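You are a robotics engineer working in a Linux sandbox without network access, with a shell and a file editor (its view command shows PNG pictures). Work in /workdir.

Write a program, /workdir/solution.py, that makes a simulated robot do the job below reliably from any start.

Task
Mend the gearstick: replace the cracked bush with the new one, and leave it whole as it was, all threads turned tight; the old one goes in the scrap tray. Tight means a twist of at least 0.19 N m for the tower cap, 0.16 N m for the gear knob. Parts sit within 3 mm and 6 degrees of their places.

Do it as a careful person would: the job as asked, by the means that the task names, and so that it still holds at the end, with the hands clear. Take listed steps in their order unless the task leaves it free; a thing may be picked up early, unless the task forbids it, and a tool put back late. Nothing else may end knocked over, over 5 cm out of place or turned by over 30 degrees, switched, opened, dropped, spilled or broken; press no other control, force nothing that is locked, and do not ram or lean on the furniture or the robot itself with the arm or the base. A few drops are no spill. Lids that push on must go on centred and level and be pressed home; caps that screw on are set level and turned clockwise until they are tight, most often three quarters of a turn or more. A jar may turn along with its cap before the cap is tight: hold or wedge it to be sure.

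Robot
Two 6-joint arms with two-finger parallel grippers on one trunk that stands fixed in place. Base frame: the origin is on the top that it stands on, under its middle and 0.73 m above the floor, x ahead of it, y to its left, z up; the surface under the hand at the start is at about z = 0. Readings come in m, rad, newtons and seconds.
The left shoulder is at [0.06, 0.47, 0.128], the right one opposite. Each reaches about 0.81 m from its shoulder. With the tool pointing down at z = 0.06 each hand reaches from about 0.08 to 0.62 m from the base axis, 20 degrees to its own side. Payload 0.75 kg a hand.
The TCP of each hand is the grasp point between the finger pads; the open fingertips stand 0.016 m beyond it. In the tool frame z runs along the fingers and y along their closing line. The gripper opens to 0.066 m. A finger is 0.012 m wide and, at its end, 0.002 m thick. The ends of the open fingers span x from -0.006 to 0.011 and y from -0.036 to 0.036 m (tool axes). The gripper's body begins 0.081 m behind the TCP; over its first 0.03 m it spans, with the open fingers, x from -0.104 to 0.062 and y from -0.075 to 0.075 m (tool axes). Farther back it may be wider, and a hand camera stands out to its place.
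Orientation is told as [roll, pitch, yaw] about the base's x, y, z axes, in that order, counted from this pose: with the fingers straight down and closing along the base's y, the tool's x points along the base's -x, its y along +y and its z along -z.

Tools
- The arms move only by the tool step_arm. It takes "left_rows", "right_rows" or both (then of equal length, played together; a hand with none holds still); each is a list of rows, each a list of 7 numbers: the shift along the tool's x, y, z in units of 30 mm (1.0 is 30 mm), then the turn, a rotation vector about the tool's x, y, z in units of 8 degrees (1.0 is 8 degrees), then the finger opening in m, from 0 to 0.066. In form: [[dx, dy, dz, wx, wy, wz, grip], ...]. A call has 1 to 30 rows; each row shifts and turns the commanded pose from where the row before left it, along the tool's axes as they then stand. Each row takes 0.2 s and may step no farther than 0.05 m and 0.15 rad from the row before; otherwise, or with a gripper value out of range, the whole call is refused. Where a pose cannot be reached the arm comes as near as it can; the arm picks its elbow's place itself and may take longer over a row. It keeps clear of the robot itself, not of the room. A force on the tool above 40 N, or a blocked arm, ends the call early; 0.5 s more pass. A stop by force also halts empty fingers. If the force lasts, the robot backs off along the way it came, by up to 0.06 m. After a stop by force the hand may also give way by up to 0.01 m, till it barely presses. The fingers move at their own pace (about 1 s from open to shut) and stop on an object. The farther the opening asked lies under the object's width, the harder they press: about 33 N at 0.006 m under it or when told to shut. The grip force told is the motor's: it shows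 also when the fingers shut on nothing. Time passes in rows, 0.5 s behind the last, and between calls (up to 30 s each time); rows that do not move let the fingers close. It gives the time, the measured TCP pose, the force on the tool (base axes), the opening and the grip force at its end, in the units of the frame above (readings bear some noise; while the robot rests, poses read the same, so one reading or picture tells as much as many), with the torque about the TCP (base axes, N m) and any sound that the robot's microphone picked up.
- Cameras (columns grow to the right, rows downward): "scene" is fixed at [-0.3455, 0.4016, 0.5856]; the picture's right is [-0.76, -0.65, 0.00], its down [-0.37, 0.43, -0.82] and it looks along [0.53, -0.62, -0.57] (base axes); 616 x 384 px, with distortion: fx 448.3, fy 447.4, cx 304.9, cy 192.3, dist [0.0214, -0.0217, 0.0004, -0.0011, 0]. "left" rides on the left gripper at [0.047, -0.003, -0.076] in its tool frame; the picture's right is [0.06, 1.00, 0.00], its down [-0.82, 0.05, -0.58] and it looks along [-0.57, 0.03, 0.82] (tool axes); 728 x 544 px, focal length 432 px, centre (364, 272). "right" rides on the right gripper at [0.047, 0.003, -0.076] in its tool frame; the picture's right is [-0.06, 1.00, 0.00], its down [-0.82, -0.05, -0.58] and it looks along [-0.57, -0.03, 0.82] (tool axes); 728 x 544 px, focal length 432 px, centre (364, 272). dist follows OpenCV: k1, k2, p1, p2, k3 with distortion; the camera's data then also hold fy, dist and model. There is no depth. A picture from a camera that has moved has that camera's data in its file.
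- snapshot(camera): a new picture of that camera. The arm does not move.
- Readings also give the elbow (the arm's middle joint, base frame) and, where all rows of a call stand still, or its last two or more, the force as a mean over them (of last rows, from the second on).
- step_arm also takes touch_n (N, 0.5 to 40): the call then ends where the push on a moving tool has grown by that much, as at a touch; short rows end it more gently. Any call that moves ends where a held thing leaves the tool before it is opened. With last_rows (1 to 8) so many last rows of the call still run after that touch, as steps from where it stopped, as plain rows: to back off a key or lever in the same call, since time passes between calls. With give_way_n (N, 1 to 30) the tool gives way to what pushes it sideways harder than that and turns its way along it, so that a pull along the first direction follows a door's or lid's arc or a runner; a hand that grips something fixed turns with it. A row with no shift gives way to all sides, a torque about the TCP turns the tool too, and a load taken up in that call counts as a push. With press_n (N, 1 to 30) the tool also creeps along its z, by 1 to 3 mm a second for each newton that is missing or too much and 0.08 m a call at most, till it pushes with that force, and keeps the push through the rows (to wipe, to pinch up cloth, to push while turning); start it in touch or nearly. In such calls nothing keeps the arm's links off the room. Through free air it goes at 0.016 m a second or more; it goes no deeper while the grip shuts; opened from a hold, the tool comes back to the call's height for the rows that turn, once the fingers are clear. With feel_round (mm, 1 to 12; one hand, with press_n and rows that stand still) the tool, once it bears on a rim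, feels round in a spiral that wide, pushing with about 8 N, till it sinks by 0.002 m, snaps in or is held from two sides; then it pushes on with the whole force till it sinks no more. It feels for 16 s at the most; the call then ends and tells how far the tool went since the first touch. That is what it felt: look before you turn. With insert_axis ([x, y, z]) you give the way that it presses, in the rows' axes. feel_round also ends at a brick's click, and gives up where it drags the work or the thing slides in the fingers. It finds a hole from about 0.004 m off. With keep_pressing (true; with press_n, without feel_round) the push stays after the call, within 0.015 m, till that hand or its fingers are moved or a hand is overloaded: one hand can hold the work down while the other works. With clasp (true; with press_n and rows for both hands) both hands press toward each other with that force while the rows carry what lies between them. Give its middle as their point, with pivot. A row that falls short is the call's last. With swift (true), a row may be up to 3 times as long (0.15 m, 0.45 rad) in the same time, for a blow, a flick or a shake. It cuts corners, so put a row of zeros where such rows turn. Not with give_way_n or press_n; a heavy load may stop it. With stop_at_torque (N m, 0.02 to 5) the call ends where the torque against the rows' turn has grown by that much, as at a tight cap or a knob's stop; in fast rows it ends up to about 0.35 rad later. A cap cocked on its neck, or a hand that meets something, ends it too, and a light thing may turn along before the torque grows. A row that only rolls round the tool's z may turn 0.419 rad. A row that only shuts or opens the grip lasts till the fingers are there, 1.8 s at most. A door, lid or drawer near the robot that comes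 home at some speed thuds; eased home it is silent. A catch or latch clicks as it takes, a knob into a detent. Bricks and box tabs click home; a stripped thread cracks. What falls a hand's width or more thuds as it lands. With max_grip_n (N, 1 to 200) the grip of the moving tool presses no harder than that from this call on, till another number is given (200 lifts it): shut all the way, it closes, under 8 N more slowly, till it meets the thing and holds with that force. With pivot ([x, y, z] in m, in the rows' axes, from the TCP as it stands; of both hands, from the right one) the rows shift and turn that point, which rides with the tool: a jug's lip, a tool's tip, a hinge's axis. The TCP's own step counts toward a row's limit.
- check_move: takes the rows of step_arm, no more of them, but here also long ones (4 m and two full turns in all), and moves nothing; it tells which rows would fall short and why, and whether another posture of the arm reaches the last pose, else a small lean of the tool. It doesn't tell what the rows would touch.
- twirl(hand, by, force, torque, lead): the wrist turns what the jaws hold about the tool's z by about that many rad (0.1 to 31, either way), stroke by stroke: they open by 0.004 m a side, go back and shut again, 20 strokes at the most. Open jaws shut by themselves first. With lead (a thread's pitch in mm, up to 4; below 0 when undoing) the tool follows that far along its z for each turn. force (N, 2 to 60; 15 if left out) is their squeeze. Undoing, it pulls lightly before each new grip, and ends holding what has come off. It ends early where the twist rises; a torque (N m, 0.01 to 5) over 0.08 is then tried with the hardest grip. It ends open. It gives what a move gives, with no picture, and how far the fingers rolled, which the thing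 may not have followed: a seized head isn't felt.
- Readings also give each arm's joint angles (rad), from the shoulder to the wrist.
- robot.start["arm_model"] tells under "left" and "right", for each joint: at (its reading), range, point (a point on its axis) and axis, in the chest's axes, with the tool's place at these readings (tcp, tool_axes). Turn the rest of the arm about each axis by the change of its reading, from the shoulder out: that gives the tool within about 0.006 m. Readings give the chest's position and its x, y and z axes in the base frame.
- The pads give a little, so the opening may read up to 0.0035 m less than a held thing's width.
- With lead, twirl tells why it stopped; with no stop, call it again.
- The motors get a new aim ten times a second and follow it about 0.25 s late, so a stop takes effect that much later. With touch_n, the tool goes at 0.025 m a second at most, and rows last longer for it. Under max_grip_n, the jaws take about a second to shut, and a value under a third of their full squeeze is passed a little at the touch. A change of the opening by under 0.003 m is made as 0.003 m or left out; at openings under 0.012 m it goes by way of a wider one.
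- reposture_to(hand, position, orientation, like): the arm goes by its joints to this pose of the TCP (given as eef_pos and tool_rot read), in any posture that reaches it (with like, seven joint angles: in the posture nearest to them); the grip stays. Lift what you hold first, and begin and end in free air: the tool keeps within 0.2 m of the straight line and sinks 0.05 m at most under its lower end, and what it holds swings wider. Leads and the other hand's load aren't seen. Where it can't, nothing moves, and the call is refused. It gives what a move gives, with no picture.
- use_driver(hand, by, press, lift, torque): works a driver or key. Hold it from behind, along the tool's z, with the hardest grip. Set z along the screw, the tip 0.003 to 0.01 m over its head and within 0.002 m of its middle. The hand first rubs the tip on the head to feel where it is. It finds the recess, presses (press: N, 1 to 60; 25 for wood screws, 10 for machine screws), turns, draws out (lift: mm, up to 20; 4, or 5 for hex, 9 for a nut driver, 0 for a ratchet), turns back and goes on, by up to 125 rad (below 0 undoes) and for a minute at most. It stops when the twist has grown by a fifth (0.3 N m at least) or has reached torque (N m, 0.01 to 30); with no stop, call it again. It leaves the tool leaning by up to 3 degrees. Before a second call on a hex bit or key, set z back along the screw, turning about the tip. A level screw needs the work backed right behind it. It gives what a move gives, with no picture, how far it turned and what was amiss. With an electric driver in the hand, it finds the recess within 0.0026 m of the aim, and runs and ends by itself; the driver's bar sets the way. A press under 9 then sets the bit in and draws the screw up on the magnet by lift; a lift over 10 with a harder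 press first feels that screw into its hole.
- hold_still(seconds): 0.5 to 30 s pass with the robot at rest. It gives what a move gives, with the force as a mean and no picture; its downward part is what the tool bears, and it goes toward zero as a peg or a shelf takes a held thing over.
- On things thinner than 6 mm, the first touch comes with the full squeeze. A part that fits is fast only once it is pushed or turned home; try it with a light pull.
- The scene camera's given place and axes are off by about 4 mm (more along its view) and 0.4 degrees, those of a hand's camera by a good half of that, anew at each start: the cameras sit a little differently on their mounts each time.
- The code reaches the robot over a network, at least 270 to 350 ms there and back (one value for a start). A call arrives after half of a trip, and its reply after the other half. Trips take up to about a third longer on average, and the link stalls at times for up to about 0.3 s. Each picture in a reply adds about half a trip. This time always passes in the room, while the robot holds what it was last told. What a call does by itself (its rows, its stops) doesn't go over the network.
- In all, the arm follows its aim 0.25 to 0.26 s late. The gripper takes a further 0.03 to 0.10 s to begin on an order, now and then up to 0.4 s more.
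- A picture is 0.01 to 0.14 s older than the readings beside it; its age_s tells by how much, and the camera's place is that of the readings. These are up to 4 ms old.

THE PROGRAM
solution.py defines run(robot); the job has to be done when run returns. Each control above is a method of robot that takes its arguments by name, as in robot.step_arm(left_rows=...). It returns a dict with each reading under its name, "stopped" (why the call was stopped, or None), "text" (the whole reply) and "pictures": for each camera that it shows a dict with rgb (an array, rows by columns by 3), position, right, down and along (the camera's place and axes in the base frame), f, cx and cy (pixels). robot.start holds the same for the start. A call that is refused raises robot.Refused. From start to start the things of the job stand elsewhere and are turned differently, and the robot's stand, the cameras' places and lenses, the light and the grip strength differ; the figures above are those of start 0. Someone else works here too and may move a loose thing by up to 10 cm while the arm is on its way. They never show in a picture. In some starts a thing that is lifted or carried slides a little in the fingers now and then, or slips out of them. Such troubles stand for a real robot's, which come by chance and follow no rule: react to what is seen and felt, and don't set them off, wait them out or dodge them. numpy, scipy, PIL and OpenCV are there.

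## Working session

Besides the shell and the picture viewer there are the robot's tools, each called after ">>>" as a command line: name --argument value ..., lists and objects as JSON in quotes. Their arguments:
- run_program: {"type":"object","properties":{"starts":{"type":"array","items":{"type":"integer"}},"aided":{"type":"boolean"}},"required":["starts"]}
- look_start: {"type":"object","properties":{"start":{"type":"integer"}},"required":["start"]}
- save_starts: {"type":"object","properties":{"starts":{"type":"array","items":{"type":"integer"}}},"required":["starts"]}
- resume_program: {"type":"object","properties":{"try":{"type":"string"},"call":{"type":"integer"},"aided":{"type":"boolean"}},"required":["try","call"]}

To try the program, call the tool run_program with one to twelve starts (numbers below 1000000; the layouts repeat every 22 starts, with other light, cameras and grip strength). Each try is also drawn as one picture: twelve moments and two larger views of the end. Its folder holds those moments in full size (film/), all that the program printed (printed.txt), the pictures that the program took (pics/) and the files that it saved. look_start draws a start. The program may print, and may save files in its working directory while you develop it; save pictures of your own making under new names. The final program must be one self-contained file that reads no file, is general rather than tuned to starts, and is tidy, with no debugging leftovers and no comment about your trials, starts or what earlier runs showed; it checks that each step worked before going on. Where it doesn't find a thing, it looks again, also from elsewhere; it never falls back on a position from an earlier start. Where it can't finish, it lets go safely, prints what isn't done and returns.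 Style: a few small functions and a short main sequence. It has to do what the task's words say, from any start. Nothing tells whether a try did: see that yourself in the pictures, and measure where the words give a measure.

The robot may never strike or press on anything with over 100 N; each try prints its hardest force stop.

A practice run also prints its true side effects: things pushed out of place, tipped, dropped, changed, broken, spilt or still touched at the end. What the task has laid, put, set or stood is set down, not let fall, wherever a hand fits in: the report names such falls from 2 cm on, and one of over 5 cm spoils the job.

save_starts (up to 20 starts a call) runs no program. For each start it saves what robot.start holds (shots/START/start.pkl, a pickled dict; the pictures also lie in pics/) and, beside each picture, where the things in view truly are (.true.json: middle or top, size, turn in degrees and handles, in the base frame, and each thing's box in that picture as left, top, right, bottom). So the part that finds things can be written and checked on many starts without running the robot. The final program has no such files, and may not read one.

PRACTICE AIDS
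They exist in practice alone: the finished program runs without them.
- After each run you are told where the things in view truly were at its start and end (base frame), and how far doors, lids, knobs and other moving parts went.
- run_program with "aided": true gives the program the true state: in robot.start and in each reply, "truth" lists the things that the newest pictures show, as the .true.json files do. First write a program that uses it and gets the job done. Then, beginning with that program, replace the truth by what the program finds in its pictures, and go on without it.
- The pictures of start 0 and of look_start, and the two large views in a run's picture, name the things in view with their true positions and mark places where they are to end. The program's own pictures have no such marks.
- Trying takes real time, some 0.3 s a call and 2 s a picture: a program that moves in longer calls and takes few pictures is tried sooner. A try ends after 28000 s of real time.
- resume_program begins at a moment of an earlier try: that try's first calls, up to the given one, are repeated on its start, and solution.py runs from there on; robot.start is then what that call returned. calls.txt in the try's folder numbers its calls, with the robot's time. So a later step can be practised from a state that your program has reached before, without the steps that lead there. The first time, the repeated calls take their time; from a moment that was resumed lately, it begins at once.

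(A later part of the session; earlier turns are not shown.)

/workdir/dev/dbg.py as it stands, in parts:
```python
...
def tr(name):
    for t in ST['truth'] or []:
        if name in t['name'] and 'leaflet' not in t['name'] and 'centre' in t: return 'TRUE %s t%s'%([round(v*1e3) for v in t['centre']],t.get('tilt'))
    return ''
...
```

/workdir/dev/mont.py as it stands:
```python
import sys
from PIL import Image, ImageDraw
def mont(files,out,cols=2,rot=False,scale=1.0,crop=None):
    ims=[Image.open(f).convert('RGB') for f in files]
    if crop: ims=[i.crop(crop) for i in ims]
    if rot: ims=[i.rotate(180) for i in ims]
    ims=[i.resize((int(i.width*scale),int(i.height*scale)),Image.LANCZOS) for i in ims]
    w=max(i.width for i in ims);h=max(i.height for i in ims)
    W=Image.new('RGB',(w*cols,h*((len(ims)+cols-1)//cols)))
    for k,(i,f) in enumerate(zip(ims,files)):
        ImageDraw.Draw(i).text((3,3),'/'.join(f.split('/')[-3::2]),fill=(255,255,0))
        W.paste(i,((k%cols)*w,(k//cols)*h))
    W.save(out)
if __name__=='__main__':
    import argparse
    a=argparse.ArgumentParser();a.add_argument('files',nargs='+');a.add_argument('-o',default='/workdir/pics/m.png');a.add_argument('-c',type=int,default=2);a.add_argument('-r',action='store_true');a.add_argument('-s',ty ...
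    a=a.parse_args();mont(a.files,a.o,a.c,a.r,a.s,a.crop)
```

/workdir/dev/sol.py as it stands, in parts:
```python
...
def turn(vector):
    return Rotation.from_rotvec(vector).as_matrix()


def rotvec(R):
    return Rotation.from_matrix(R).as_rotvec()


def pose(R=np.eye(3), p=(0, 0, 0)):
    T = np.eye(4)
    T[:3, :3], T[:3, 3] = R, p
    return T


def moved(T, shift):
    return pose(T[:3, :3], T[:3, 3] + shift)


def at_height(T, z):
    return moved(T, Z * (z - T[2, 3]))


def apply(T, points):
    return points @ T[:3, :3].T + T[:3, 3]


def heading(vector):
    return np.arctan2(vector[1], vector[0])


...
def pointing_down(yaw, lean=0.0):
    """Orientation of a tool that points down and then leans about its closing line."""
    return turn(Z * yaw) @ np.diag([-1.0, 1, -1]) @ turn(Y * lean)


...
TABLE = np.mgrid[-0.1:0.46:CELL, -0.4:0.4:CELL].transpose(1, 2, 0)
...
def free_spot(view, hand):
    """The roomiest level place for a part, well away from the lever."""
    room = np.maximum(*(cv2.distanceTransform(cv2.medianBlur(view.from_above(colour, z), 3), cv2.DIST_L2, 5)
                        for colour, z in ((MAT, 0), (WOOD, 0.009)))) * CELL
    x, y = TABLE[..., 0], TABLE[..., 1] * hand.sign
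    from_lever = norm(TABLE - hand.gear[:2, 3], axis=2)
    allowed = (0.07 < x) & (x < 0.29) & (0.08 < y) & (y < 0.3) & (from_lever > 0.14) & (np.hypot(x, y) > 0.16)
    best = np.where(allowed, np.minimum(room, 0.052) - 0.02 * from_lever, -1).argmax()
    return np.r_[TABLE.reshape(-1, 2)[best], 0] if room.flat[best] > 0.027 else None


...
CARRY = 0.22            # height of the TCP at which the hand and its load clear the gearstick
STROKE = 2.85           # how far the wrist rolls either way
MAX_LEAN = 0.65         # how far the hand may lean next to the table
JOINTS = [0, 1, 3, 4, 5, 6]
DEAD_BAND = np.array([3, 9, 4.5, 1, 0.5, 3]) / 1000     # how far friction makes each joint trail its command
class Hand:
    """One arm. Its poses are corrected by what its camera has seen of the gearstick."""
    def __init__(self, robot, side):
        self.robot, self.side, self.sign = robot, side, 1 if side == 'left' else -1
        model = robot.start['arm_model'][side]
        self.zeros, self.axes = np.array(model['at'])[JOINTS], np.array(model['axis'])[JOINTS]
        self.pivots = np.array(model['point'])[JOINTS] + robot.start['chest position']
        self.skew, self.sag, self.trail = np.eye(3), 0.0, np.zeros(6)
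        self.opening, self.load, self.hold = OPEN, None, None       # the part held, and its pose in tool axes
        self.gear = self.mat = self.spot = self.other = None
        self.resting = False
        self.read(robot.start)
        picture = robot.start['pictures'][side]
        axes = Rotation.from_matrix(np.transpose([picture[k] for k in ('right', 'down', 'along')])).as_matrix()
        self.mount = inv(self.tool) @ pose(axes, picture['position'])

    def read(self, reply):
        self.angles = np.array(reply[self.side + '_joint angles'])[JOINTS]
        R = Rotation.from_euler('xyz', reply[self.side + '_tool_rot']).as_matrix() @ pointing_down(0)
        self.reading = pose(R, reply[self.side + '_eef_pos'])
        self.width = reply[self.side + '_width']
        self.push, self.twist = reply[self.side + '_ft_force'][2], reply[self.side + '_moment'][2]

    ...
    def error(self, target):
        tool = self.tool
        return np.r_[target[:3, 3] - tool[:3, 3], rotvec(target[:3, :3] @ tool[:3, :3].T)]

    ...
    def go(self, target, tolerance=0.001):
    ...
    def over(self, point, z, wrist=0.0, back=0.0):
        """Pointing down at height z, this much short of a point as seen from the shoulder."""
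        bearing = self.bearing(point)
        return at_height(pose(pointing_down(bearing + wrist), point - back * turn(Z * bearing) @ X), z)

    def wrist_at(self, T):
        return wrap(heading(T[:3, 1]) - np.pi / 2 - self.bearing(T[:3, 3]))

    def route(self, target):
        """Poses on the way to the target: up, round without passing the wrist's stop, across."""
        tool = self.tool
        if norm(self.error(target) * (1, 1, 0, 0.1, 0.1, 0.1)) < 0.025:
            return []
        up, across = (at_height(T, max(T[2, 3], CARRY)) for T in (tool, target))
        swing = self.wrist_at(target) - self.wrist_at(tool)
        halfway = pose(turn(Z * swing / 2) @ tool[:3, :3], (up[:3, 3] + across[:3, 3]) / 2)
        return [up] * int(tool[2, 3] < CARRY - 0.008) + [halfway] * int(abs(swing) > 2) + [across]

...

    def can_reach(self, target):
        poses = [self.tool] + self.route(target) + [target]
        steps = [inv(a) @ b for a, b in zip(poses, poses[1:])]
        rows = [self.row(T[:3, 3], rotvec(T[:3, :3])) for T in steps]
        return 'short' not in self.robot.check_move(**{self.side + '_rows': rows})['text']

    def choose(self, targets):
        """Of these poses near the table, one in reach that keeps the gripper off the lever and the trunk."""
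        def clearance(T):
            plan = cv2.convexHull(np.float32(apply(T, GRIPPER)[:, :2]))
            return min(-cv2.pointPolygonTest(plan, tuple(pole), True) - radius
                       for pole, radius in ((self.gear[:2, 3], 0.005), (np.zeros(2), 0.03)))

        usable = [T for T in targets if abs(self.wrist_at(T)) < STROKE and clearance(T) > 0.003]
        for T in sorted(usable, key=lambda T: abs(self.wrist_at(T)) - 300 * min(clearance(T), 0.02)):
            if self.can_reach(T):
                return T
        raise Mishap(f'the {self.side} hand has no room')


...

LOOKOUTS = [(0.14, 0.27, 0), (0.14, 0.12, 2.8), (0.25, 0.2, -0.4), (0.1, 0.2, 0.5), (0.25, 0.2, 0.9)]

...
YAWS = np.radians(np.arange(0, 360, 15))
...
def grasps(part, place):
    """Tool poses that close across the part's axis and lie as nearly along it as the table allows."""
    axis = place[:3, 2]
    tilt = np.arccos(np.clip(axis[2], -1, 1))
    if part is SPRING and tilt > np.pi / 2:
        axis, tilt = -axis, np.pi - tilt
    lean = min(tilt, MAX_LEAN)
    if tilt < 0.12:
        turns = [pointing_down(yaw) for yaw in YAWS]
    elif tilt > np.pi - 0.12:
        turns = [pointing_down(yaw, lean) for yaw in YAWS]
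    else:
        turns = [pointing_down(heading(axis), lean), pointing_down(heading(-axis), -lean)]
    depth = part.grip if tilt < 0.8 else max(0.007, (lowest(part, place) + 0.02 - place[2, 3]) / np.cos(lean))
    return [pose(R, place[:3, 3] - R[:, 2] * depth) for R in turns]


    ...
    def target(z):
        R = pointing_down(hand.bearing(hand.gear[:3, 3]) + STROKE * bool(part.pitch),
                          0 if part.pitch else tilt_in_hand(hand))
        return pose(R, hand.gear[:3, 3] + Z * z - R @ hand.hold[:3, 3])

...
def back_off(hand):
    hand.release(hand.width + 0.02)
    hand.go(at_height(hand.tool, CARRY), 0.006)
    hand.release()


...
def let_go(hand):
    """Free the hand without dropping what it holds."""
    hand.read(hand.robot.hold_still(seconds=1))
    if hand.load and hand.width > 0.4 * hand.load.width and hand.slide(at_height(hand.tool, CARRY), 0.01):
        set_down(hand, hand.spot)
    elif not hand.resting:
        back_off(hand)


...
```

```bash
cd /workdir; dev/L | cut -c1-260; cat runs/026_start0/calls.txt | cut -c1-200 | head -30
```

```text
 0 0 calibrate right
 7 10 calibrate_camera [-2.9 -0.9 1.6] ax[-0.1 0.2 89.8]sc0.68
 7 10 find_gearstick right
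 8 10 find_box [192.0 -4.0 0.0] a
 10 15 locate sc0.76 g[188.7 -17.9] yaw174.9 skew[-1.7 2.9 0.0] sag1.1 TRUE [180,-15,31] t0
 12 18 locate sc0.84 g[179.1 -12.3] yaw175.4 skew[-1.6 1.9 0.0] sag-3.2 TRUE [180,-15,31] t0
 12 18 calibrate left
 15 26 !! stopped in row 6 (left hand): the arm was blocked (upper arm on something outside); the commanded pose is now the measured one ['the left upper arm leant on something,up to 28 N','stops so far: 1']
 15 26 MISHAP stopped in row 6 (left hand): the arm was blocked (upper arm on something outside); the commanded pose is now the measured one
 15 26 calibrate left
 16 27 !! None ['the left upper arm leant on something,up to 6 N','stops so far: 1']
 17 28 !! stopped in row 3 (left hand): the arm was blocked (upper arm on something outside); the commanded pose is now the measured one ['the left upper arm leant on something,up to 42 N','hardest press of base,trunk or arm so far: 35 N','stops so far: 2']
 17 28 MISHAP stopped in row 3 (left hand): the arm was blocked (upper arm on something outside); the commanded pose is now the measured one
 17 28 calibrate left
 18 29 !! None ['hardest press of base,trunk or arm so far: 35 N','stops so far: 2']
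 19 30 !! stopped in row 3 (left hand): the arm was blocked; the commanded pose is now the measured one ['the left upper arm leant on something,up to 32 N','hardest press of base,trunk or arm so far: 35 N','stops so far: 3']
 19 30 MISHAP stopped in row 3 (left hand): the arm was blocked; the commanded pose is now the measured one
 19 30 calibrate left
 20 32 !! None ['the left upper arm leant on something,up to 6 N','hardest press of base,trunk or arm so far: 35 N','stops so far: 3']
 21 33 !! stopped in row 3 (left hand): the arm was blocked; the commanded pose is now the measured one ['the left upper arm leant on something,up to 37 N','hardest press of base,trunk or arm so far: 35 N','stops so far: 4']
 21 33 MISHAP stopped in row 3 (left hand): the arm was blocked; the commanded pose is now the measured one
 21 33 calibrate left
 22 34 !! None ['the left upper arm leant on something,up to 6 N','hardest press of base,trunk or arm so far: 35 N','stops so far: 4']
 23 35 !! stopped in row 3 (left hand): the arm was blocked (upper arm on something outside); the commanded pose is now the measured one ['the left upper arm leant on something,up to 36 N','hardest press of base,trunk or arm so far: 35 N','stops so far: 5']
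 23 35 MISHAP stopped in row 3 (left hand): the arm was blocked (upper arm on something outside); the commanded pose is now the measured one
 24 37 !! None ['the left upper arm leant on something,up to 5 N','hardest press of base,trunk or arm so far: 35 N','stops so far: 5']
 24 37 end cpu 3
24 37.2 s step_arm
1 0.9 s step_arm
2 4.6 s step_arm
3 5.8 s step_arm
4 9.1 s step_arm
5 10.4 s step_arm
6 10.7 s snapshot
7 11.3 s snapshot
8 12.1 s snapshot
9 14.8 s step_arm
10 15.2 s snapshot
11 18.1 s step_arm
12 18.5 s snapshot
13 20.4 s step_arm
14 23.8 s step_arm
15 25.7 s step_arm
16 26.7 s step_arm
17 28.1 s step_arm
18 29.1 s step_arm
19 30.5 s step_arm
20 31.5 s step_arm
21 32.9 s step_arm
22 34.0 s step_arm
23 35.4 s step_arm
24 37.2 s step_arm
```

View /workdir/runs/026_start0/film.png

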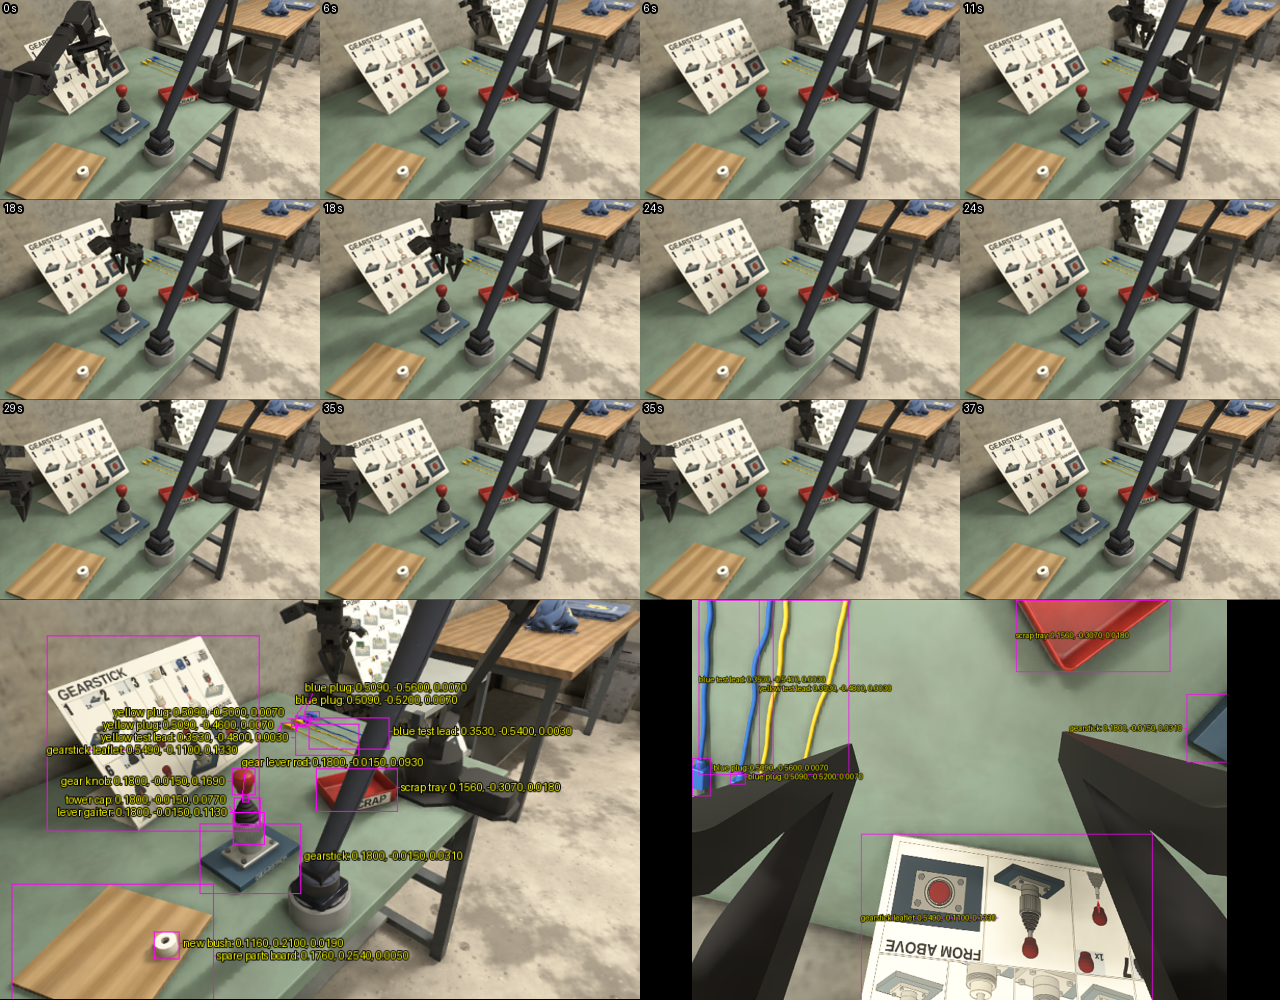

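```bash
cd /workdir; cat dev/arm.py | head -80; cat > solution.py <<'E'
import numpy as np
from scipy.spatial.transform import Rotation as Rot
def run(robot):
    r=robot.hold_still(seconds=0.5); print(r['text'])
    print(robot.reposture_to(hand='right',position=[0.25,-0.2,0.35],orientation=[1.15,0,0.0])['text'][:300])
    robot.snapshot(camera='right')
    R=Rot.from_euler('z',1.7)*Rot.from_euler('y',-1.15)
    print(robot.reposture_to(hand='right',position=[0.25,-0.15,0.35],orientation=list(R.as_euler('xyz')))['text'][:300])
    robot.snapshot(camera='right')
E
```

```text
import numpy as np, cv2, pickle, time, sys
from scipy.spatial.transform import Rotation as Rot
R0=np.diag([-1.,1,-1])
JN=[0,1,3,4,5,6]
def turn(v): return Rot.from_rotvec(v).as_matrix()
def rotvec(R): return Rot.from_matrix(R).as_rotvec()
def rot_of(rpy): return Rot.from_euler('xyz',rpy).as_matrix()@R0
def down(yaw): return rot_of([0,0,yaw])
LOG=open('log.txt','w')
def log(*a): print(*a,file=LOG,flush=True)
np.set_printoptions(precision=1,suppress=True,linewidth=200,floatmode='fixed')
SLACK=np.array([3,9,4.5,1,0.5,3])*1e-3
SHOTS=[]; REC=[]
class Arm:
    def __init__(s,robot,h):
        s.r=robot; s.h=h; s.read(robot.start); s.grip=max(s.width,0) if s.s[h+'_finger_force']<3 else 0.0; s.u=np.zeros(6)
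        m=robot.start.get('arm_model') or MODEL
        m=m[h]
        s.at=np.array(m['at'])[JN]; s.pt=np.array(m['point'])[JN]+robot.start['chest position']; s.ax=np.array(m['axis'])[JN]
    def read(s,r):
        s.s=r; h=s.h
        s.p=np.array(r[h+'_eef_pos']); s.R=rot_of(r[h+'_tool_rot']); s.q=np.array(r[h+'_joint angles'])[JN]
        s.F=np.array(r[h+'_ft_force']); s.M=np.array(r[h+'_moment']); s.width=r[h+'_width']
    def jac(s):
        D=np.eye(3); t=np.zeros(3); cols=[]
        for a,o,dq in zip(s.ax,s.pt,s.q-s.at):
            w=D@a; c=D@o+t; cols.append(np.r_[np.cross(w,s.p-c),w])
            E=turn(w*dq); D=E@D; t=c+E@(t-c)
        return np.array(cols).T
    def show(s,tag=''):
        r=s.s;h=s.h
        skip=('stopped','clock','left_','right_','chest','left joints allow','right joints allow')
        extra=[l for l in r['text'].split('\n') if not l.startswith(skip)]
        log(tag,'t',r.get('clock'),'p',s.p*1e3,'r',np.degrees(r[h+'_tool_rot']),'F',s.F,'M',r[h+'_moment'],'w %.1f'%(s.width*1e3),r[h+'_finger_force'],'q7 %.2f'%s.q[5],r['stopped'] or '',extra or '')
    def rows(s,rows,tag='',**kw):
        while rows:
            s.read(s.r.step_arm(**{s.h+'_rows':[[float(v) for v in r] for r in rows[:30]]},**kw)); REC.append((s.h,rows[:30],kw,s.s)); rows=rows[30:]
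            if tag: s.show(tag)
            if s.s['stopped']: break
    def shift(s,d,w=np.zeros(3),step=0.03,still=0,tag='',n=1,**kw):
        "base-frame shift d and turn w"
        d=np.array(d,float); w=np.array(w,float)
        n=max(n,int(np.ceil(np.linalg.norm(d)/step)),int(np.ceil(np.linalg.norm(w)/0.13)))
        rows=[[*((turn(w*i/n)@s.R).T@d/n/0.03),*(np.degrees(s.R.T@w/n)/8),s.grip] for i in range(n)]
        s.rows(rows+[[0]*6+[s.grip]]*still,tag,**kw)
    def err(s,p,R): return np.r_[p-s.p,rotvec(R@s.R.T)]
    def go(s,p,R,tol=0.001,tries=6,step=0.03,tag='go'):
        p=np.array(p,float)
        for i in range(tries):
            e=s.err(p,R)
            if i and np.linalg.norm(e[:2])<tol and abs(e[2])<1.5*tol and np.linalg.norm(e[3:])<0.012: break
            J=s.jac(); dq=np.linalg.solve(J,e)
            want=np.where(abs(dq)>0.002,np.sign(dq)*SLACK,s.u)
            cmd=e+J@(want-s.u)
            p0,Ra=s.p,s.R
            s.shift(cmd[:3],cmd[3:],step,still=1)
            moved=-np.linalg.solve(J,s.err(p0,Ra))
            s.u=np.where(abs(moved)>0.003,np.sign(moved)*SLACK,np.clip(want+dq-moved,-SLACK,SLACK))
            if VERB: log('   it',i,'dq',dq*1e3,'moved',moved*1e3,'err',s.err(p,R)*1e3)
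            if s.s['stopped']: break
        s.show('%s n=%d e=%s'%(tag,i,s.err(p,R)[:3]*1e3))
    def jaws(s,w,force=None,tag='jaws'):
        s.grip=w
        s.rows([[0]*6+[w]],tag,**({'max_grip_n':force} if force else {}))
    def roll(s,ang,dz=0,rate=0.4,tag='roll',**kw):
        n=max(1,int(np.ceil(abs(ang)/rate)))
        s.rows([[0,0,dz/n/0.03,0,0,np.degrees(ang/n)/8,s.grip]]*n,tag+' %.2f'%ang,**kw)
    def snap(s,tag='',cam=None):
        r=s.r.snapshot(camera=cam or s.h); SHOTS.append((s.s,r,tag))
        if 'truth' in r:
            log('   truth#%d'%(len(SHOTS)-1),tag,'; '.join('%s %s y%d t%s'%(t['name'].split()[-1] if 'bush' not in t['name'] else t['name'],[round(v*1e3) for v in t.get('centre')],t.get('yaw'),t.get('tilt')) for t in r['truth'] if any(k in t['name'] for k in WATCH) and 'leaflet' not in t['name']))
        return r
def save(): pickle.dump(SHOTS,open('log.pkl','wb')); pickle.dump(REC,open('rec.pkl','wb'))
VERB=False
WATCH=['bush','gaiter','cap','knob','spring','rod']
```

>>> resume_program --try "runs/026_start0" --call 15 --aided true

```text
start 0: the program ran to its end; ended at 33 s after 5 calls; force stops 0; side effects: none; picture: runs/027_start0/film.png
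truly, at the start (base frame, m): gearstick middle [0.18, -0.015, 0.031], turned -90.0 degrees; gear lever rod middle [0.18, -0.015, 0.093], turned -90.0 degrees; new bush middle [0.116, 0.21, 0.019], turned -60.0 degrees; lever gaiter middle [0.18, -0.015, 0.113], turned -90.0 degrees; tower cap middle [0.18, -0.015, 0.077], turned -90.0 degrees; gear knob middle [0.18, -0.015, 0.169], turned -90.0 degrees; yellow test lead middle [0.353, -0.48, 0.003]; blue test lead middle [0.353, -0.54, 0.003]; yellow plug middle [0.509, -0.46, 0.007], turned 90.0 degrees; yellow plug middle [0.509, -0.5, 0.007], turned 90.0 degrees; blue plug middle [0.509, -0.52, 0.007], turned 90.0 degrees; blue plug middle [0.509, -0.56, 0.007], turned 90.0 degrees; gearstick leaflet middle [0.549, -0.11, 0.133], turned -78.0 degrees; spare parts board middle [0.176, 0.254, 0.005], turned -69.0 degrees; scrap tray middle [0.156, -0.307, 0.018], turned -116.0 degrees
truly, at the end (base frame, m): gearstick middle [0.18, -0.015, 0.031], turned -90.0 degrees; gear lever rod middle [0.18, -0.015, 0.093], turned -90.0 degrees; new bush middle [0.116, 0.21, 0.019], turned -60.0 degrees; lever gaiter middle [0.18, -0.015, 0.113], turned -90.0 degrees; tower cap middle [0.18, -0.015, 0.077], turned -90.0 degrees; gear knob middle [0.18, -0.015, 0.169], turned -90.0 degrees; spare parts board middle [0.176, 0.254, 0.005], turned -69.0 degrees; green test lead middle [0.353, 0.51, 0.003]; scrap tray middle [0.156, -0.307, 0.018], turned -116.0 degrees; gearstick leaflet middle [0.549, -0.11, 0.133], turned -78.0 degrees; white test lead middle [0.353, 0.57, 0.003]
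clock: 27.0
left_eef_pos: [0.1934, 0.3131, 0.2551]
left_tool_rot: [-0.007, 0.003, -0.881]
left_ft_force: [0.0, -0.5, 0.2]
left_mean force: [0.27, -0.05, 0.22]
left_moment: [0.06, 0.06, 0.03]
left_width: 0.066
left_finger_force: 0.2
left_joint angles: [0.859, -0.499, 0.0, 1.953, 0.007, 1.691, -0.023]
left_elbow: [0.0001, 0.5387, 0.42]
right_eef_pos: [0.2628, -0.3587, 0.2464]
right_tool_rot: [0.059, -0.012, 0.431]
right_ft_force: [-0.1, 0.4, -0.2]
right_mean force: [0.03, 0.45, -0.2]
right_moment: [0.01, -0.02, -0.04]
right_width: 0.066
right_finger_force: 0.1
right_joint angles: [0.45, -0.429, 0.0, 1.934, 0.059, 1.625, 0.023]
right_elbow: [-0.004, -0.501, 0.426]
the left upper arm leant on something, up to 6 N
chest position: [-0.0001, -0.0002, 0.1281]
chest axes: [[1.0, 0.0, 0.0], [0.0, 1.0, 0.0], [0.0, 0.0, 1.0]]
stops so far: 1
clock: 29.2
left_eef_pos: [0.1935, 0.313, 0.2551]
left_tool_rot: [-0.007, 0.004, -0.883]
left_ft_force: [1.1, 0.4, -0.9]
left_moment: [0.04, 0.09, 0.09]
left_width: 0.066
left_finger_force: 0.0
left_joint angles: [0.859, -0.499, 0.0, 1.953, 0.007, 1.691, -0.023]
left_elbow: [0.0001, 0.5387, 0.42]
ri
clock: 31.9
left_eef_pos: [0.1935, 0.313, 0.2551]
left_tool_rot: [-0.007, 0.002, -0.883]
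left_ft_force: [0.5, 0.2, -1.0]
left_moment: [0.06, 0.05, 0.03]
left_width: 0.066
left_finger_force: 0.0
left_joint angles: [0.859, -0.499, 0.0, 1.953, 0.007, 1.691, -0.023]
left_elbow: [0.0001, 0.5387, 0.42]
ri
```

```bash
cd /workdir; ls runs/027_start0/pics; python3 dev/mont.py -r runs/027_start0/pics/*right.png -c 3 -s 0.9
```

```text
024_right.json
024_right.png
026_right.json
026_right.png
```

View /workdir/pics/m.png

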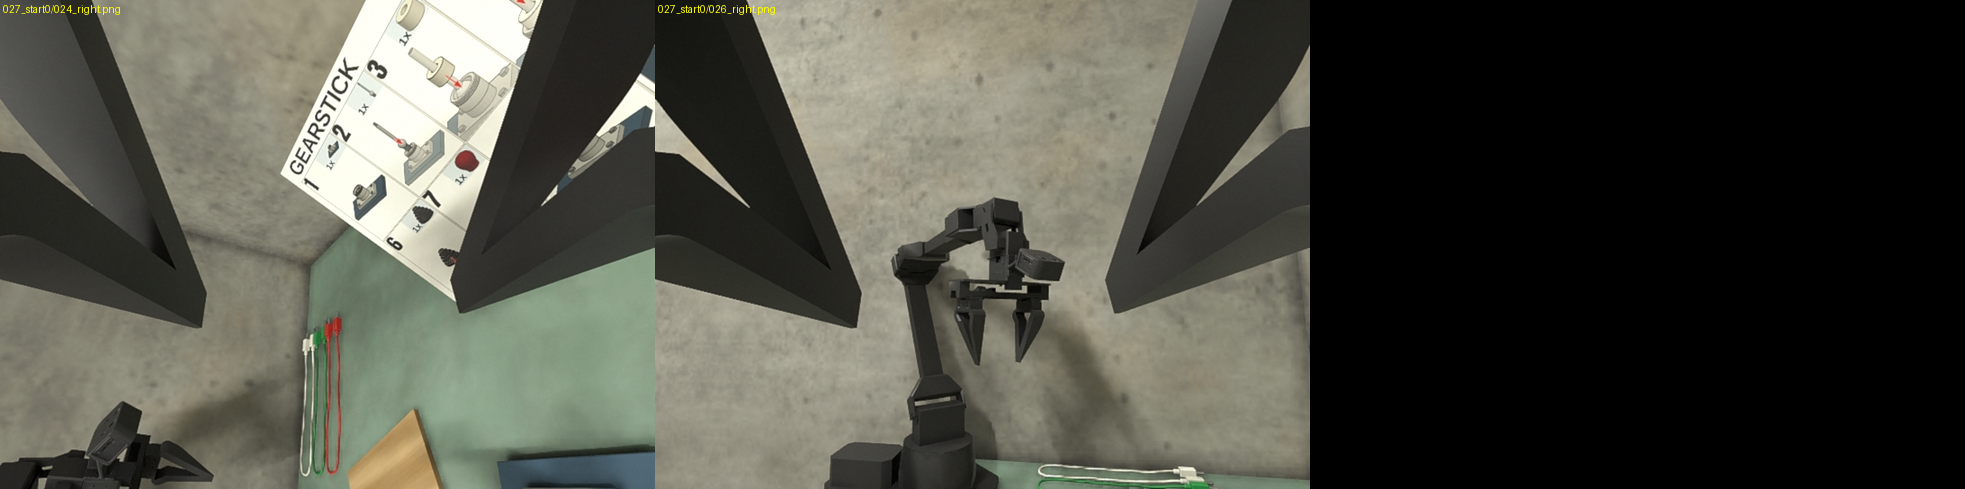

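```bash
cd /workdir; cat > dev/t10.py <<'E'
import sys,pickle; sys.path.insert(0,'dev')
from sol import *
from types import SimpleNamespace as NS
from scipy.optimize import least_squares
np.set_printoptions(precision=3,suppress=True,linewidth=200)
st=pickle.load(open('shots/0/start.pkl','rb')); H=Hand(NS(start=st),'left'); m=st['arm_model']['left']
print(H.pivots,H.axes,H.zeros,m['tcp'],np.array(m['range'])[JOINTS],sep='\n')
def fk(q):
    T=pose(); el=None
    for i,(a,p,d) in enumerate(zip(H.axes,H.pivots,q-H.zeros)):
        if i==2: el=apply(T,p)
        T=T@pose(turn(a*d),p)@pose(p=-p)
    return T@pose(np.array(m['tool_axes']).T,np.array(m['tcp'])+st['chest position']),el
print(fk(H.angles),H.reading,st['left_elbow'])
for lean in (0,-0.4,0.4):
  print('lean',lean)
  for z in (0.03,0.06,0.1,0.14,0.18,0.22,0.27):
    out=[]
    for r in (0.1,0.13,0.16,0.19,0.22,0.25,0.28,0.31,0.34):
        T=pose(pointing_down(-np.pi/2,lean),(0.06,0.47-r,z))
        def f(q):
            A=fk(q)[0]; return np.r_[A[:3,3]-T[:3,3],rotvec(A[:3,:3]@T[:3,:3].T)*.1]
        s=least_squares(f,[1.57,0,1.5,0,1.6,0]); out.append('%4.0f(%.2f)'%((fk(s.x)[1][1]-0.47)*1e3,s.x[2]))
    print(z,*out)
for k in range(22):
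    t=json.load(open(f'shots/{k}/pics/000_scene.true.json'))['things'] if (json:=__import__('json')) else 0
    print(k,[(x['name'][:5],x['centre'][:2]) for x in t if x['name'] in('gearstick','new bush','spare parts board','scrap tray')])
E
python3 dev/t10.py
```

```text
[[ 0.06   0.47   0.08 ]
 [ 0.06   0.47   0.128]
 [ 0.166  0.252  0.314]
 [ 0.249  0.082  0.382]
 [ 0.29  -0.002  0.416]
 [ 0.289  0.     0.311]]
[[ 0.     0.    -1.   ]
 [ 0.899  0.438  0.   ]
 [ 0.899  0.438  0.   ]
 [-0.412  0.846 -0.339]
 [ 0.899  0.437 -0.002]
 [ 0.012 -0.022  1.   ]]
[1.118 0.721 0.504 0.002 1.941 1.108]
[0.2876, 0.0023, 0.088]
[[-3.054  3.054]
 [-1.815  1.222]
 [ 0.035  3.107]
 [-3.054  3.054]
 [-1.833  2.199]
 [-3.054  3.054]]
(array([[-1.   ,  0.009, -0.012,  0.288],
       [ 0.009,  1.   ,  0.021,  0.002],
       [ 0.012,  0.021, -1.   ,  0.216],
       [ 0.   ,  0.   ,  0.   ,  1.   ]]), array([0.166, 0.252, 0.314])) [[-1.     0.009 -0.012  0.288]
 [ 0.009  1.     0.021  0.002]
 [ 0.012  0.021 -1.     0.216]
 [ 0.     0.     0.     1.   ]] [0.1662, 0.252, 0.314]
lean 0
0.03  151(2.86)  106(2.79)   66(2.70)   31(2.61)   -0(2.52)  -29(2.42)  -56(2.31)  -81(2.20) -105(2.09)
0.06  175(2.79)  133(2.72)   94(2.64)   58(2.56)   25(2.46)   -6(2.37)  -35(2.27)  -62(2.16)  -87(2.05)
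0.1  193(2.67)  156(2.61)  119(2.54)   84(2.47)   50(2.38)   18(2.29)  -12(2.19)  -41(2.09)  -68(1.98)
0.14  199(2.54)  167(2.49)  133(2.43)  100(2.36)   67(2.28)   35(2.20)    5(2.10)  -25(2.00)  -54(1.89)
0.18  199(2.41)  170(2.37)  139(2.31)  108(2.24)   77(2.17)   46(2.09)   15(2.00)  -15(1.90)  -44(1.79)
0.22  195(2.27)  168(2.23)  139(2.18)  110(2.11)   80(2.04)   50(1.96)   20(1.88)  -10(1.78)  -40(1.67)
0.27  184(2.08)  159(2.04)  133(1.99)  105(1.94)   76(1.87)   47(1.79)   18(1.70)  -12(1.61)  -43(1.50)
lean -0.4
0.03  273(3.04)  219(3.01)  163(2.94)  113(2.87)   70(2.78)   34(2.69)    2(2.60)  -27(2.50)  -54(2.39)
0.06  277(2.95)  238(2.92)  192(2.87)  146(2.80)  104(2.72)   65(2.64)   31(2.55)   -0(2.45)  -29(2.35)
0.1  277(2.81)  247(2.79)  210(2.75)  171(2.69)  133(2.63)   96(2.55)   61(2.47)   28(2.38)   -3(2.28)
0.14  272(2.68)  247(2.66)  217(2.62)  184(2.57)  149(2.52)  115(2.45)   81(2.37)   48(2.29)   17(2.20)
0.18  266(2.53)  243(2.52)  217(2.49)  188(2.45)  156(2.39)  125(2.33)   92(2.26)   61(2.18)   30(2.10)
0.22  257(2.39)  236(2.37)  212(2.35)  186(2.31)  157(2.26)  128(2.20)   97(2.14)   67(2.06)   36(1.98)
0.27  243(2.20)  224(2.19)  202(2.16)  178(2.13)  152(2.08)  124(2.03)   96(1.97)   66(1.90)   37(1.81)
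lean 0.4
0.03   27(2.67)   -4(2.58)  -32(2.48)  -58(2.37)  -82(2.26) -105(2.15) -128(2.03) -149(1.91) -170(1.78)
0.06   59(2.62)   25(2.53)   -6(2.43)  -34(2.33)  -61(2.23)  -86(2.12) -110(2.00) -134(1.88) -156(1.74)
0.1   89(2.54)   55(2.45)   22(2.36)   -8(2.26)  -37(2.16)  -64(2.05)  -91(1.94) -116(1.82) -141(1.68)
0.14  108(2.43)   75(2.36)   42(2.27)   11(2.18)  -19(2.08)  -47(1.97)  -75(1.86) -102(1.74) -129(1.61)
0.18  119(2.32)   87(2.25)   55(2.17)   24(2.08)   -6(1.98)  -36(1.88)  -65(1.77)  -93(1.64) -121(1.51)
0.22  122(2.19)   92(2.13)   61(2.05)   31(1.96)    1(1.87)  -29(1.77)  -59(1.66)  -88(1.53) -118(1.39)
0.27  119(2.02)   90(1.95)   61(1.88)   31(1.80)    2(1.71)  -29(1.60)  -59(1.49)  -90(1.36) -121(1.21)
0 [('gears', [0.18, -0.015]), ('new b', [0.116, 0.21]), ('spare', [0.176, 0.254]), ('scrap', [0.156, -0.307])]
1 [('gears', [0.18, 0.035]), ('new b', [0.17, 0.272]), ('scrap', [0.192, -0.195]), ('spare', [0.138, 0.259])]Traceback (most recent call last):
  File "/workdir/dev/t10.py", line 27, in <module>
    print(k,[(x['name'][:5],x['centre'][:2]) for x in t if x['name'] in('gearstick','new bush','spare parts board','scrap tray')])
                            ~^^^^^^^^^^
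KeyError: 'centre'
```

```bash
cd /workdir; python3 - <<'E'
import json,glob,numpy as np
for k in range(22):
    t={}
    for f in glob.glob(f'shots/{k}/pics/*.true.json'):
        for x in json.load(open(f))['things']:
            if 'centre' in x: t[x['name']]=x
    g=lambda n:t.get(n,{}).get('centre',[9,9])[:2]
    b=g('new bush'); tr=g('scrap tray')
    print(k,g('gearstick'),'bush',b,'r%.2f'%np.hypot(b[0]-.06,b[1]-.47),'board',g('spare parts board'),'tray',tr,'r%.2f'%np.hypot(tr[0]-.06,tr[1]+.47),'leaf',g('gearstick leaflet'),t.get('gearstick leaflet',{}).get('yaw'))
E
python3 dev/mont.py shots/{1,2,3,5,6,7,9,10,11,12,13,14,15,16,17,18,19,20,21,4}/pics/000_scene.png -c 5 -s 0.5
```

```text
0 [0.18, -0.015] bush [0.116, 0.21] r0.27 board [0.176, 0.254] tray [0.156, -0.307] r0.19 leaf [0.549, -0.11] -78.0
1 [0.18, 0.035] bush [0.17, 0.272] r0.23 board [0.138, 0.259] tray [0.192, -0.195] r0.31 leaf [0.519, 0.127] -75.0
2 [0.18, -0.015] bush [0.217, 0.126] r0.38 board [0.129, 0.208] tray [0.106, -0.28] r0.20 leaf [0.529, -0.07] -73.0
3 [0.13, 0.035] bush [0.018, 0.206] r0.27 board [0.114, 0.256] tray [0.028, -0.192] r0.28 leaf [0.485, 0.107] -74.0
4 [0.18, 0.035] bush [0.107, 0.165] r0.31 board [0.199, 0.273] tray [0.146, -0.264] r0.22 leaf [0.565, -0.017] -107.0
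5 [0.18, 0.035] bush [0.047, 0.193] r0.28 board [0.187, 0.26] tray [0.14, -0.181] r0.30 leaf [0.542, -0.066] -88.0
6 [0.18, -0.015] bush [0.064, 0.175] r0.30 board [0.14, 0.268] tray [0.199, -0.296] r0.22 leaf [0.527, -0.027] -85.0
7 [0.18, -0.015] bush [0.185, 0.155] r0.34 board [0.162, 0.219] tray [0.097, -0.251] r0.22 leaf [0.538, 0.079] -104.0
8 [0.13, -0.015] bush [0.164, 0.094] r0.39 board [0.133, 0.223] tray [0.047, -0.214] r0.26 leaf [0.506, -0.032] -93.0
9 [0.13, -0.015] bush [0.161, 0.2] r0.29 board [0.105, 0.22] tray [0.147, -0.249] r0.24 leaf [0.48, 0.043] -98.0
10 [0.13, -0.015] bush [-0.023, 0.25] r0.24 board [0.037, 0.212] tray [0.119, -0.275] r0.20 leaf [0.486, -0.072] -87.0
11 [0.18, 0.035] bush [0.045, 0.147] r0.32 board [0.195, 0.254] tray [0.055, -0.24] r0.23 leaf [0.55, 0.048] -106.0
12 [0.13, -0.015] bush [0.054, 0.243] r0.23 board [9, 9] tray [9, 9] r13.02 leaf [9, 9] None
13 [0.13, -0.015] bush [0.086, 0.247] r0.22 board [0.066, 0.226] tray [0.167, -0.27] r0.23 leaf [0.485, -0.015] -108.0
14 [0.18, 0.035] bush [0.115, 0.246] r0.23 board [0.086, 0.25] tray [0.167, -0.182] r0.31 leaf [0.538, 0.133] -91.0
15 [0.18, 0.035] bush [0.108, 0.23] r0.24 board [0.117, 0.251] tray [0.129, -0.215] r0.26 leaf [0.541, 0.11] -78.0
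16 [0.13, -0.015] bush [0.142, 0.161] r0.32 board [0.07, 0.226] tray [0.162, -0.195] r0.29 leaf [0.504, 0.042] -107.0
17 [0.18, 0.035] bush [0.136, 0.225] r0.26 board [0.212, 0.264] tray [0.187, -0.178] r0.32 leaf [0.544, 0.071] -111.0
18 [0.18, 0.035] bush [0.164, 0.25] r0.24 board [0.216, 0.276] tray [0.081, -0.245] r0.23 leaf [0.53, 0.084] -72.0
19 [0.13, -0.015] bush [9, 9] r12.36 board [0.094, 0.236] tray [0.025, -0.211] r0.26 leaf [0.503, 0.071] -87.0
20 [0.13, -0.015] bush [0.114, 0.227] r0.25 board [9, 9] tray [9, 9] r13.02 leaf [0.487, -0.057] -71.0
21 [0.18, 0.035] bush [0.177, 0.195] r0.30 board [0.128, 0.261] tray [0.198, -0.151] r0.35 leaf [0.528, -0.04] -92.0
```

View /workdir/pics/m.png

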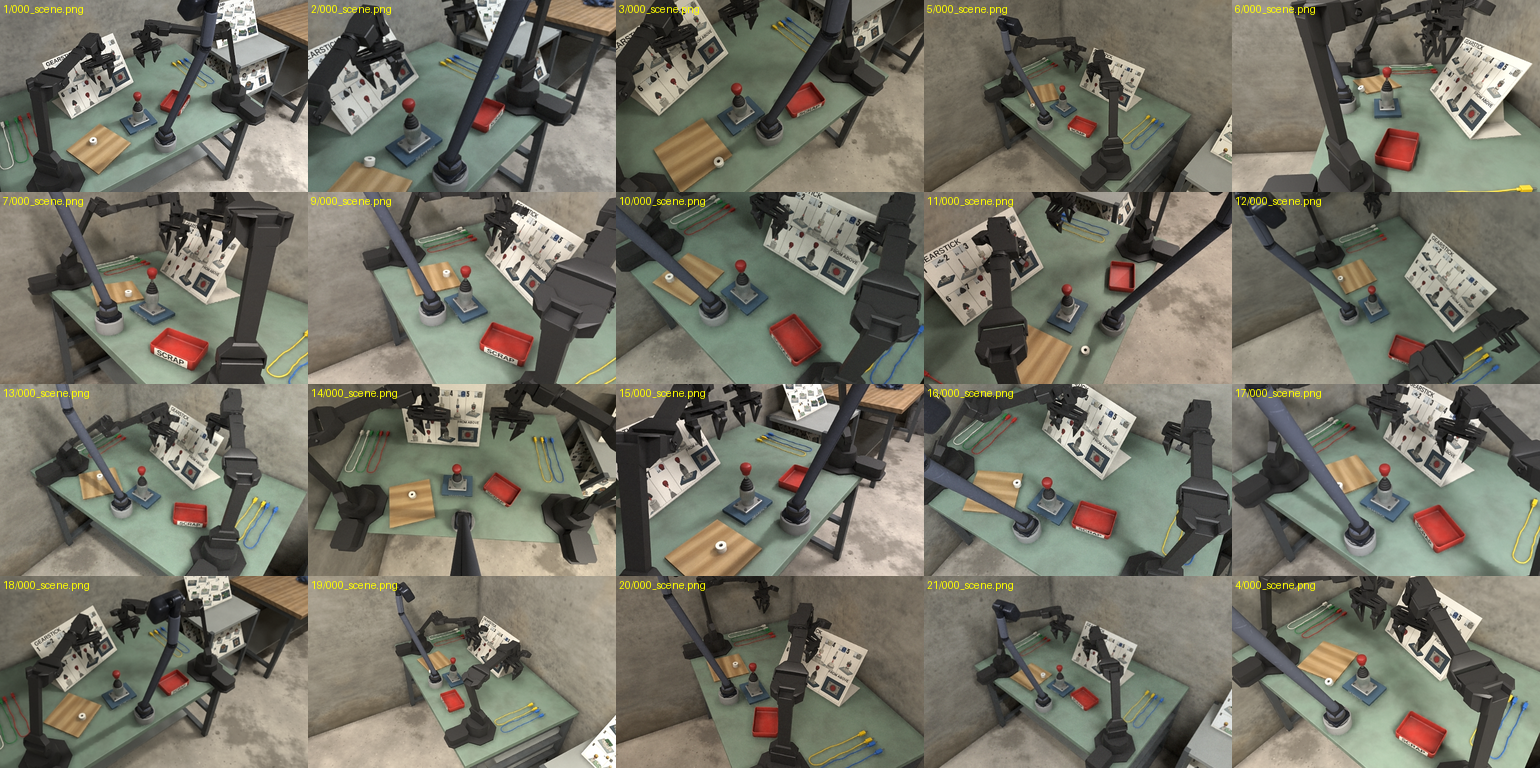

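```bash
cd /workdir; python3 - <<'E'
s=open('dev/sol.py').read()
def sub(a,b,new):
    global s
    i=s.index(a); j=s.index(b,i); s=s[:i]+new+s[j:]
def rep(a,b):
    global s
    assert s.count(a)==1,(a,s.count(a)); s=s.replace(a,b)
sub("    def route(self","    def can_reach",'''    def elbow_y(self, T):
        reach = T[:3, 3] - WRIST * T[:3, 2] - self.pivots[1]
        slope = np.arctan2(reach[2], norm(reach[:2])) + np.arccos(min(norm(reach) / (2 * LINK), 1))
        return self.pivots[1, 1] + LINK * np.cos(slope) * np.sin(heading(reach))

    def aloft(self, T):
        """This pose raised to carrying height, and moved as far as needed to keep the elbow off the wall."""
        T = at_height(T, max(T[2, 3], CARRY))
        while self.elbow_y(T) > ELBOW_ROOM - 0.015:
            T = moved(T, -Y * 0.005)
        return T

    def route(self, target):
        """Poses on the way to the target: up, round without passing the wrist's stop, across."""
        tool = self.tool
        if norm(self.error(target) * (1, 1, 0, 0.1, 0.1, 0.1)) < 0.025:
            return []
        swing = self.wrist_at(target) - self.wrist_at(tool)
        halfway = pose(turn(Z * swing / 2) @ tool[:3, :3], (tool[:3, 3] + target[:3, 3]) / 2)
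        far = abs(swing) > 2 or norm(self.error(target)[:2]) > 0.15
        return [self.aloft(T) for T in [tool] * int(tool[2, 3] < CARRY - 0.008) + [halfway] * int(far) + [target]]

    def fly(self, target, tolerance):
        for T in self.route(target):
            self.go(T, 0.008)
        if norm(self.error(target)[:3]) > tolerance or norm(self.error(target)[3:]) > 0.05:
            self.go(target, tolerance)

    def rest(self):
        home = self.over(np.array([0.29, 0.33 * self.sign, 0]), 0.24)
        if norm(self.error(home)[:3]) > 0.04:
            self.fly(home, 0.02)

    def travel(self, target, tolerance=0.006):
        self.other.rest()
        self.fly(target, tolerance)

''')
rep("        self.resting = False\n","")
rep("JOINTS = [0,","ELBOW_ROOM = 0.525      # how far to the left the wall lets an elbow go\nLINK, WRIST = 0.303, 0.2    # lengths of upper arm and forearm, and from the wrist to the TCP\nJOINTS = [0,")
rep("        usable = [T for T in targets if abs(self.wrist_at(T)) < STROKE and clearance(T) > 0.003]\n",
"        usable = [T for T in targets if abs(self.wrist_at(T)) < STROKE and clearance(T) > 0.003\n                  and self.elbow_y(T @ pose(p=-Z * 0.07)) < ELBOW_ROOM]\n")
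rep("key=lambda T: abs(self.wrist_at(T)) - 300 * min(clearance(T), 0.02)):","key=lambda T: abs(self.wrist_at(T)) + 99 * T[2, 2] - 300 * min(clearance(T), 0.02)):")
rep("LOOKOUTS = [(0.14, 0.27, 0), (0.14, 0.12, 2.8), (0.25, 0.2, -0.4), (0.1, 0.2, 0.5), (0.25, 0.2, 0.9)]","LOOKOUTS = [(0.17, 0.22, 0), (0.15, 0.12, 2.8), (0.25, 0.2, -0.6), (0.08, 0.2, 0.6), (0.25, 0.2, 1.2)]")
rep("        turns = [pointing_down(yaw) for yaw in YAWS]\n","        turns = [pointing_down(yaw, slant) for yaw in YAWS for slant in (0, 0.3, MAX_LEAN)]\n")
rep("    elif not hand.resting:\n","    else:\n")
rep("(from_lever > 0.14) & (np.hypot(x, y) > 0.16)","(from_lever > 0.12) & (np.hypot(x, y) > 0.15)\n    allowed &= norm(TABLE - hand.pivots[0, :2], axis=2) > 0.25")
rep("    hand.go(at_height(hand.tool, CARRY), 0.006)\n","    hand.go(hand.aloft(hand.tool), 0.006)\n")
open('dev/sol.py','w').write(s)
E
dev/mk
```

```text
(no output)
```

>>> run_program --starts '[0]' --aided true

```text
start 0: the program ran to its end; ended at 902 s after 572 calls; force stops 0; side effects: none; picture: runs/028_start0/film.png
truly, at the start (base frame, m): gearstick middle [0.18, -0.015, 0.031], turned -90.0 degrees; gear lever rod middle [0.18, -0.015, 0.093], turned -90.0 degrees; new bush middle [0.116, 0.21, 0.019], turned -60.0 degrees; lever gaiter middle [0.18, -0.015, 0.113], turned -90.0 degrees; tower cap middle [0.18, -0.015, 0.077], turned -90.0 degrees; gear knob middle [0.18, -0.015, 0.169], turned -90.0 degrees; yellow test lead middle [0.353, -0.48, 0.003]; blue test lead middle [0.353, -0.54, 0.003]; yellow plug middle [0.509, -0.46, 0.007], turned 90.0 degrees; yellow plug middle [0.509, -0.5, 0.007], turned 90.0 degrees; blue plug middle [0.509, -0.52, 0.007], turned 90.0 degrees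; blue plug middle [0.509, -0.56, 0.007], turned 90.0 degrees; gearstick leaflet middle [0.549, -0.11, 0.133], turned -78.0 degrees; spare parts board middle [0.176, 0.254, 0.005], turned -69.0 degrees; scrap tray middle [0.156, -0.307, 0.018], turned -116.0 degrees
truly, at the end (base frame, m): gearstick middle [0.18, -0.015, 0.031], turned -90.0 degrees; gear lever rod middle [0.18, -0.015, 0.093], turned -89.0 degrees; new bush middle [0.115, 0.209, 0.019], turned -60.0 degrees; lever spring middle [0.287, 0.143, 0.008], turned -72.0 degrees; lever gaiter middle [0.226, 0.221, 0.028], turned -73.0 degrees; tower cap middle [0.171, 0.19, 0.032], turned -26.0 degrees; gear knob middle [0.236, 0.109, 0.019], turned -119.0 degrees; cracked bush middle [0.285, -0.085, 0.01], turned -105.0 degrees; scrap tray middle [0.156, -0.307, 0.018], turned -116.0 degrees; spare parts board middle [0.175, 0.253, 0.005], turned -69.0 degrees; yellow test lead middle [0.353, -0.48, 0.003]; blue test lead middle [0.353, -0.54, 0.003]; yellow plug middle [0.509, -0.46, 0.007], turned 90.0 degrees; yellow plug middle [0.509, -0.5, 0.007], turned 90.0 degrees; blue plug middle [0.509, -0.52, 0.007], turned 90.0 degrees; gearstick leaflet middle [0.549, -0.11, 0.133], turned -78.0 degrees
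Trouble (scrap the cracked bush): the scrap tray is not to be seen
Trouble (scrap the cracked bush): the scrap tray is not to be seen
Trouble (scrap the cracked bush): the scrap tray is not to be seen
Trouble (scrap the cracked bush): the scrap tray is not to be seen
Trouble (scrap the cracked bush): the scrap tray is not to be seen
Not done: scrap the cracked bush, put on the new bush, put on the spring, put on the tower cap, put on the gaiter, put on the gear knob
```

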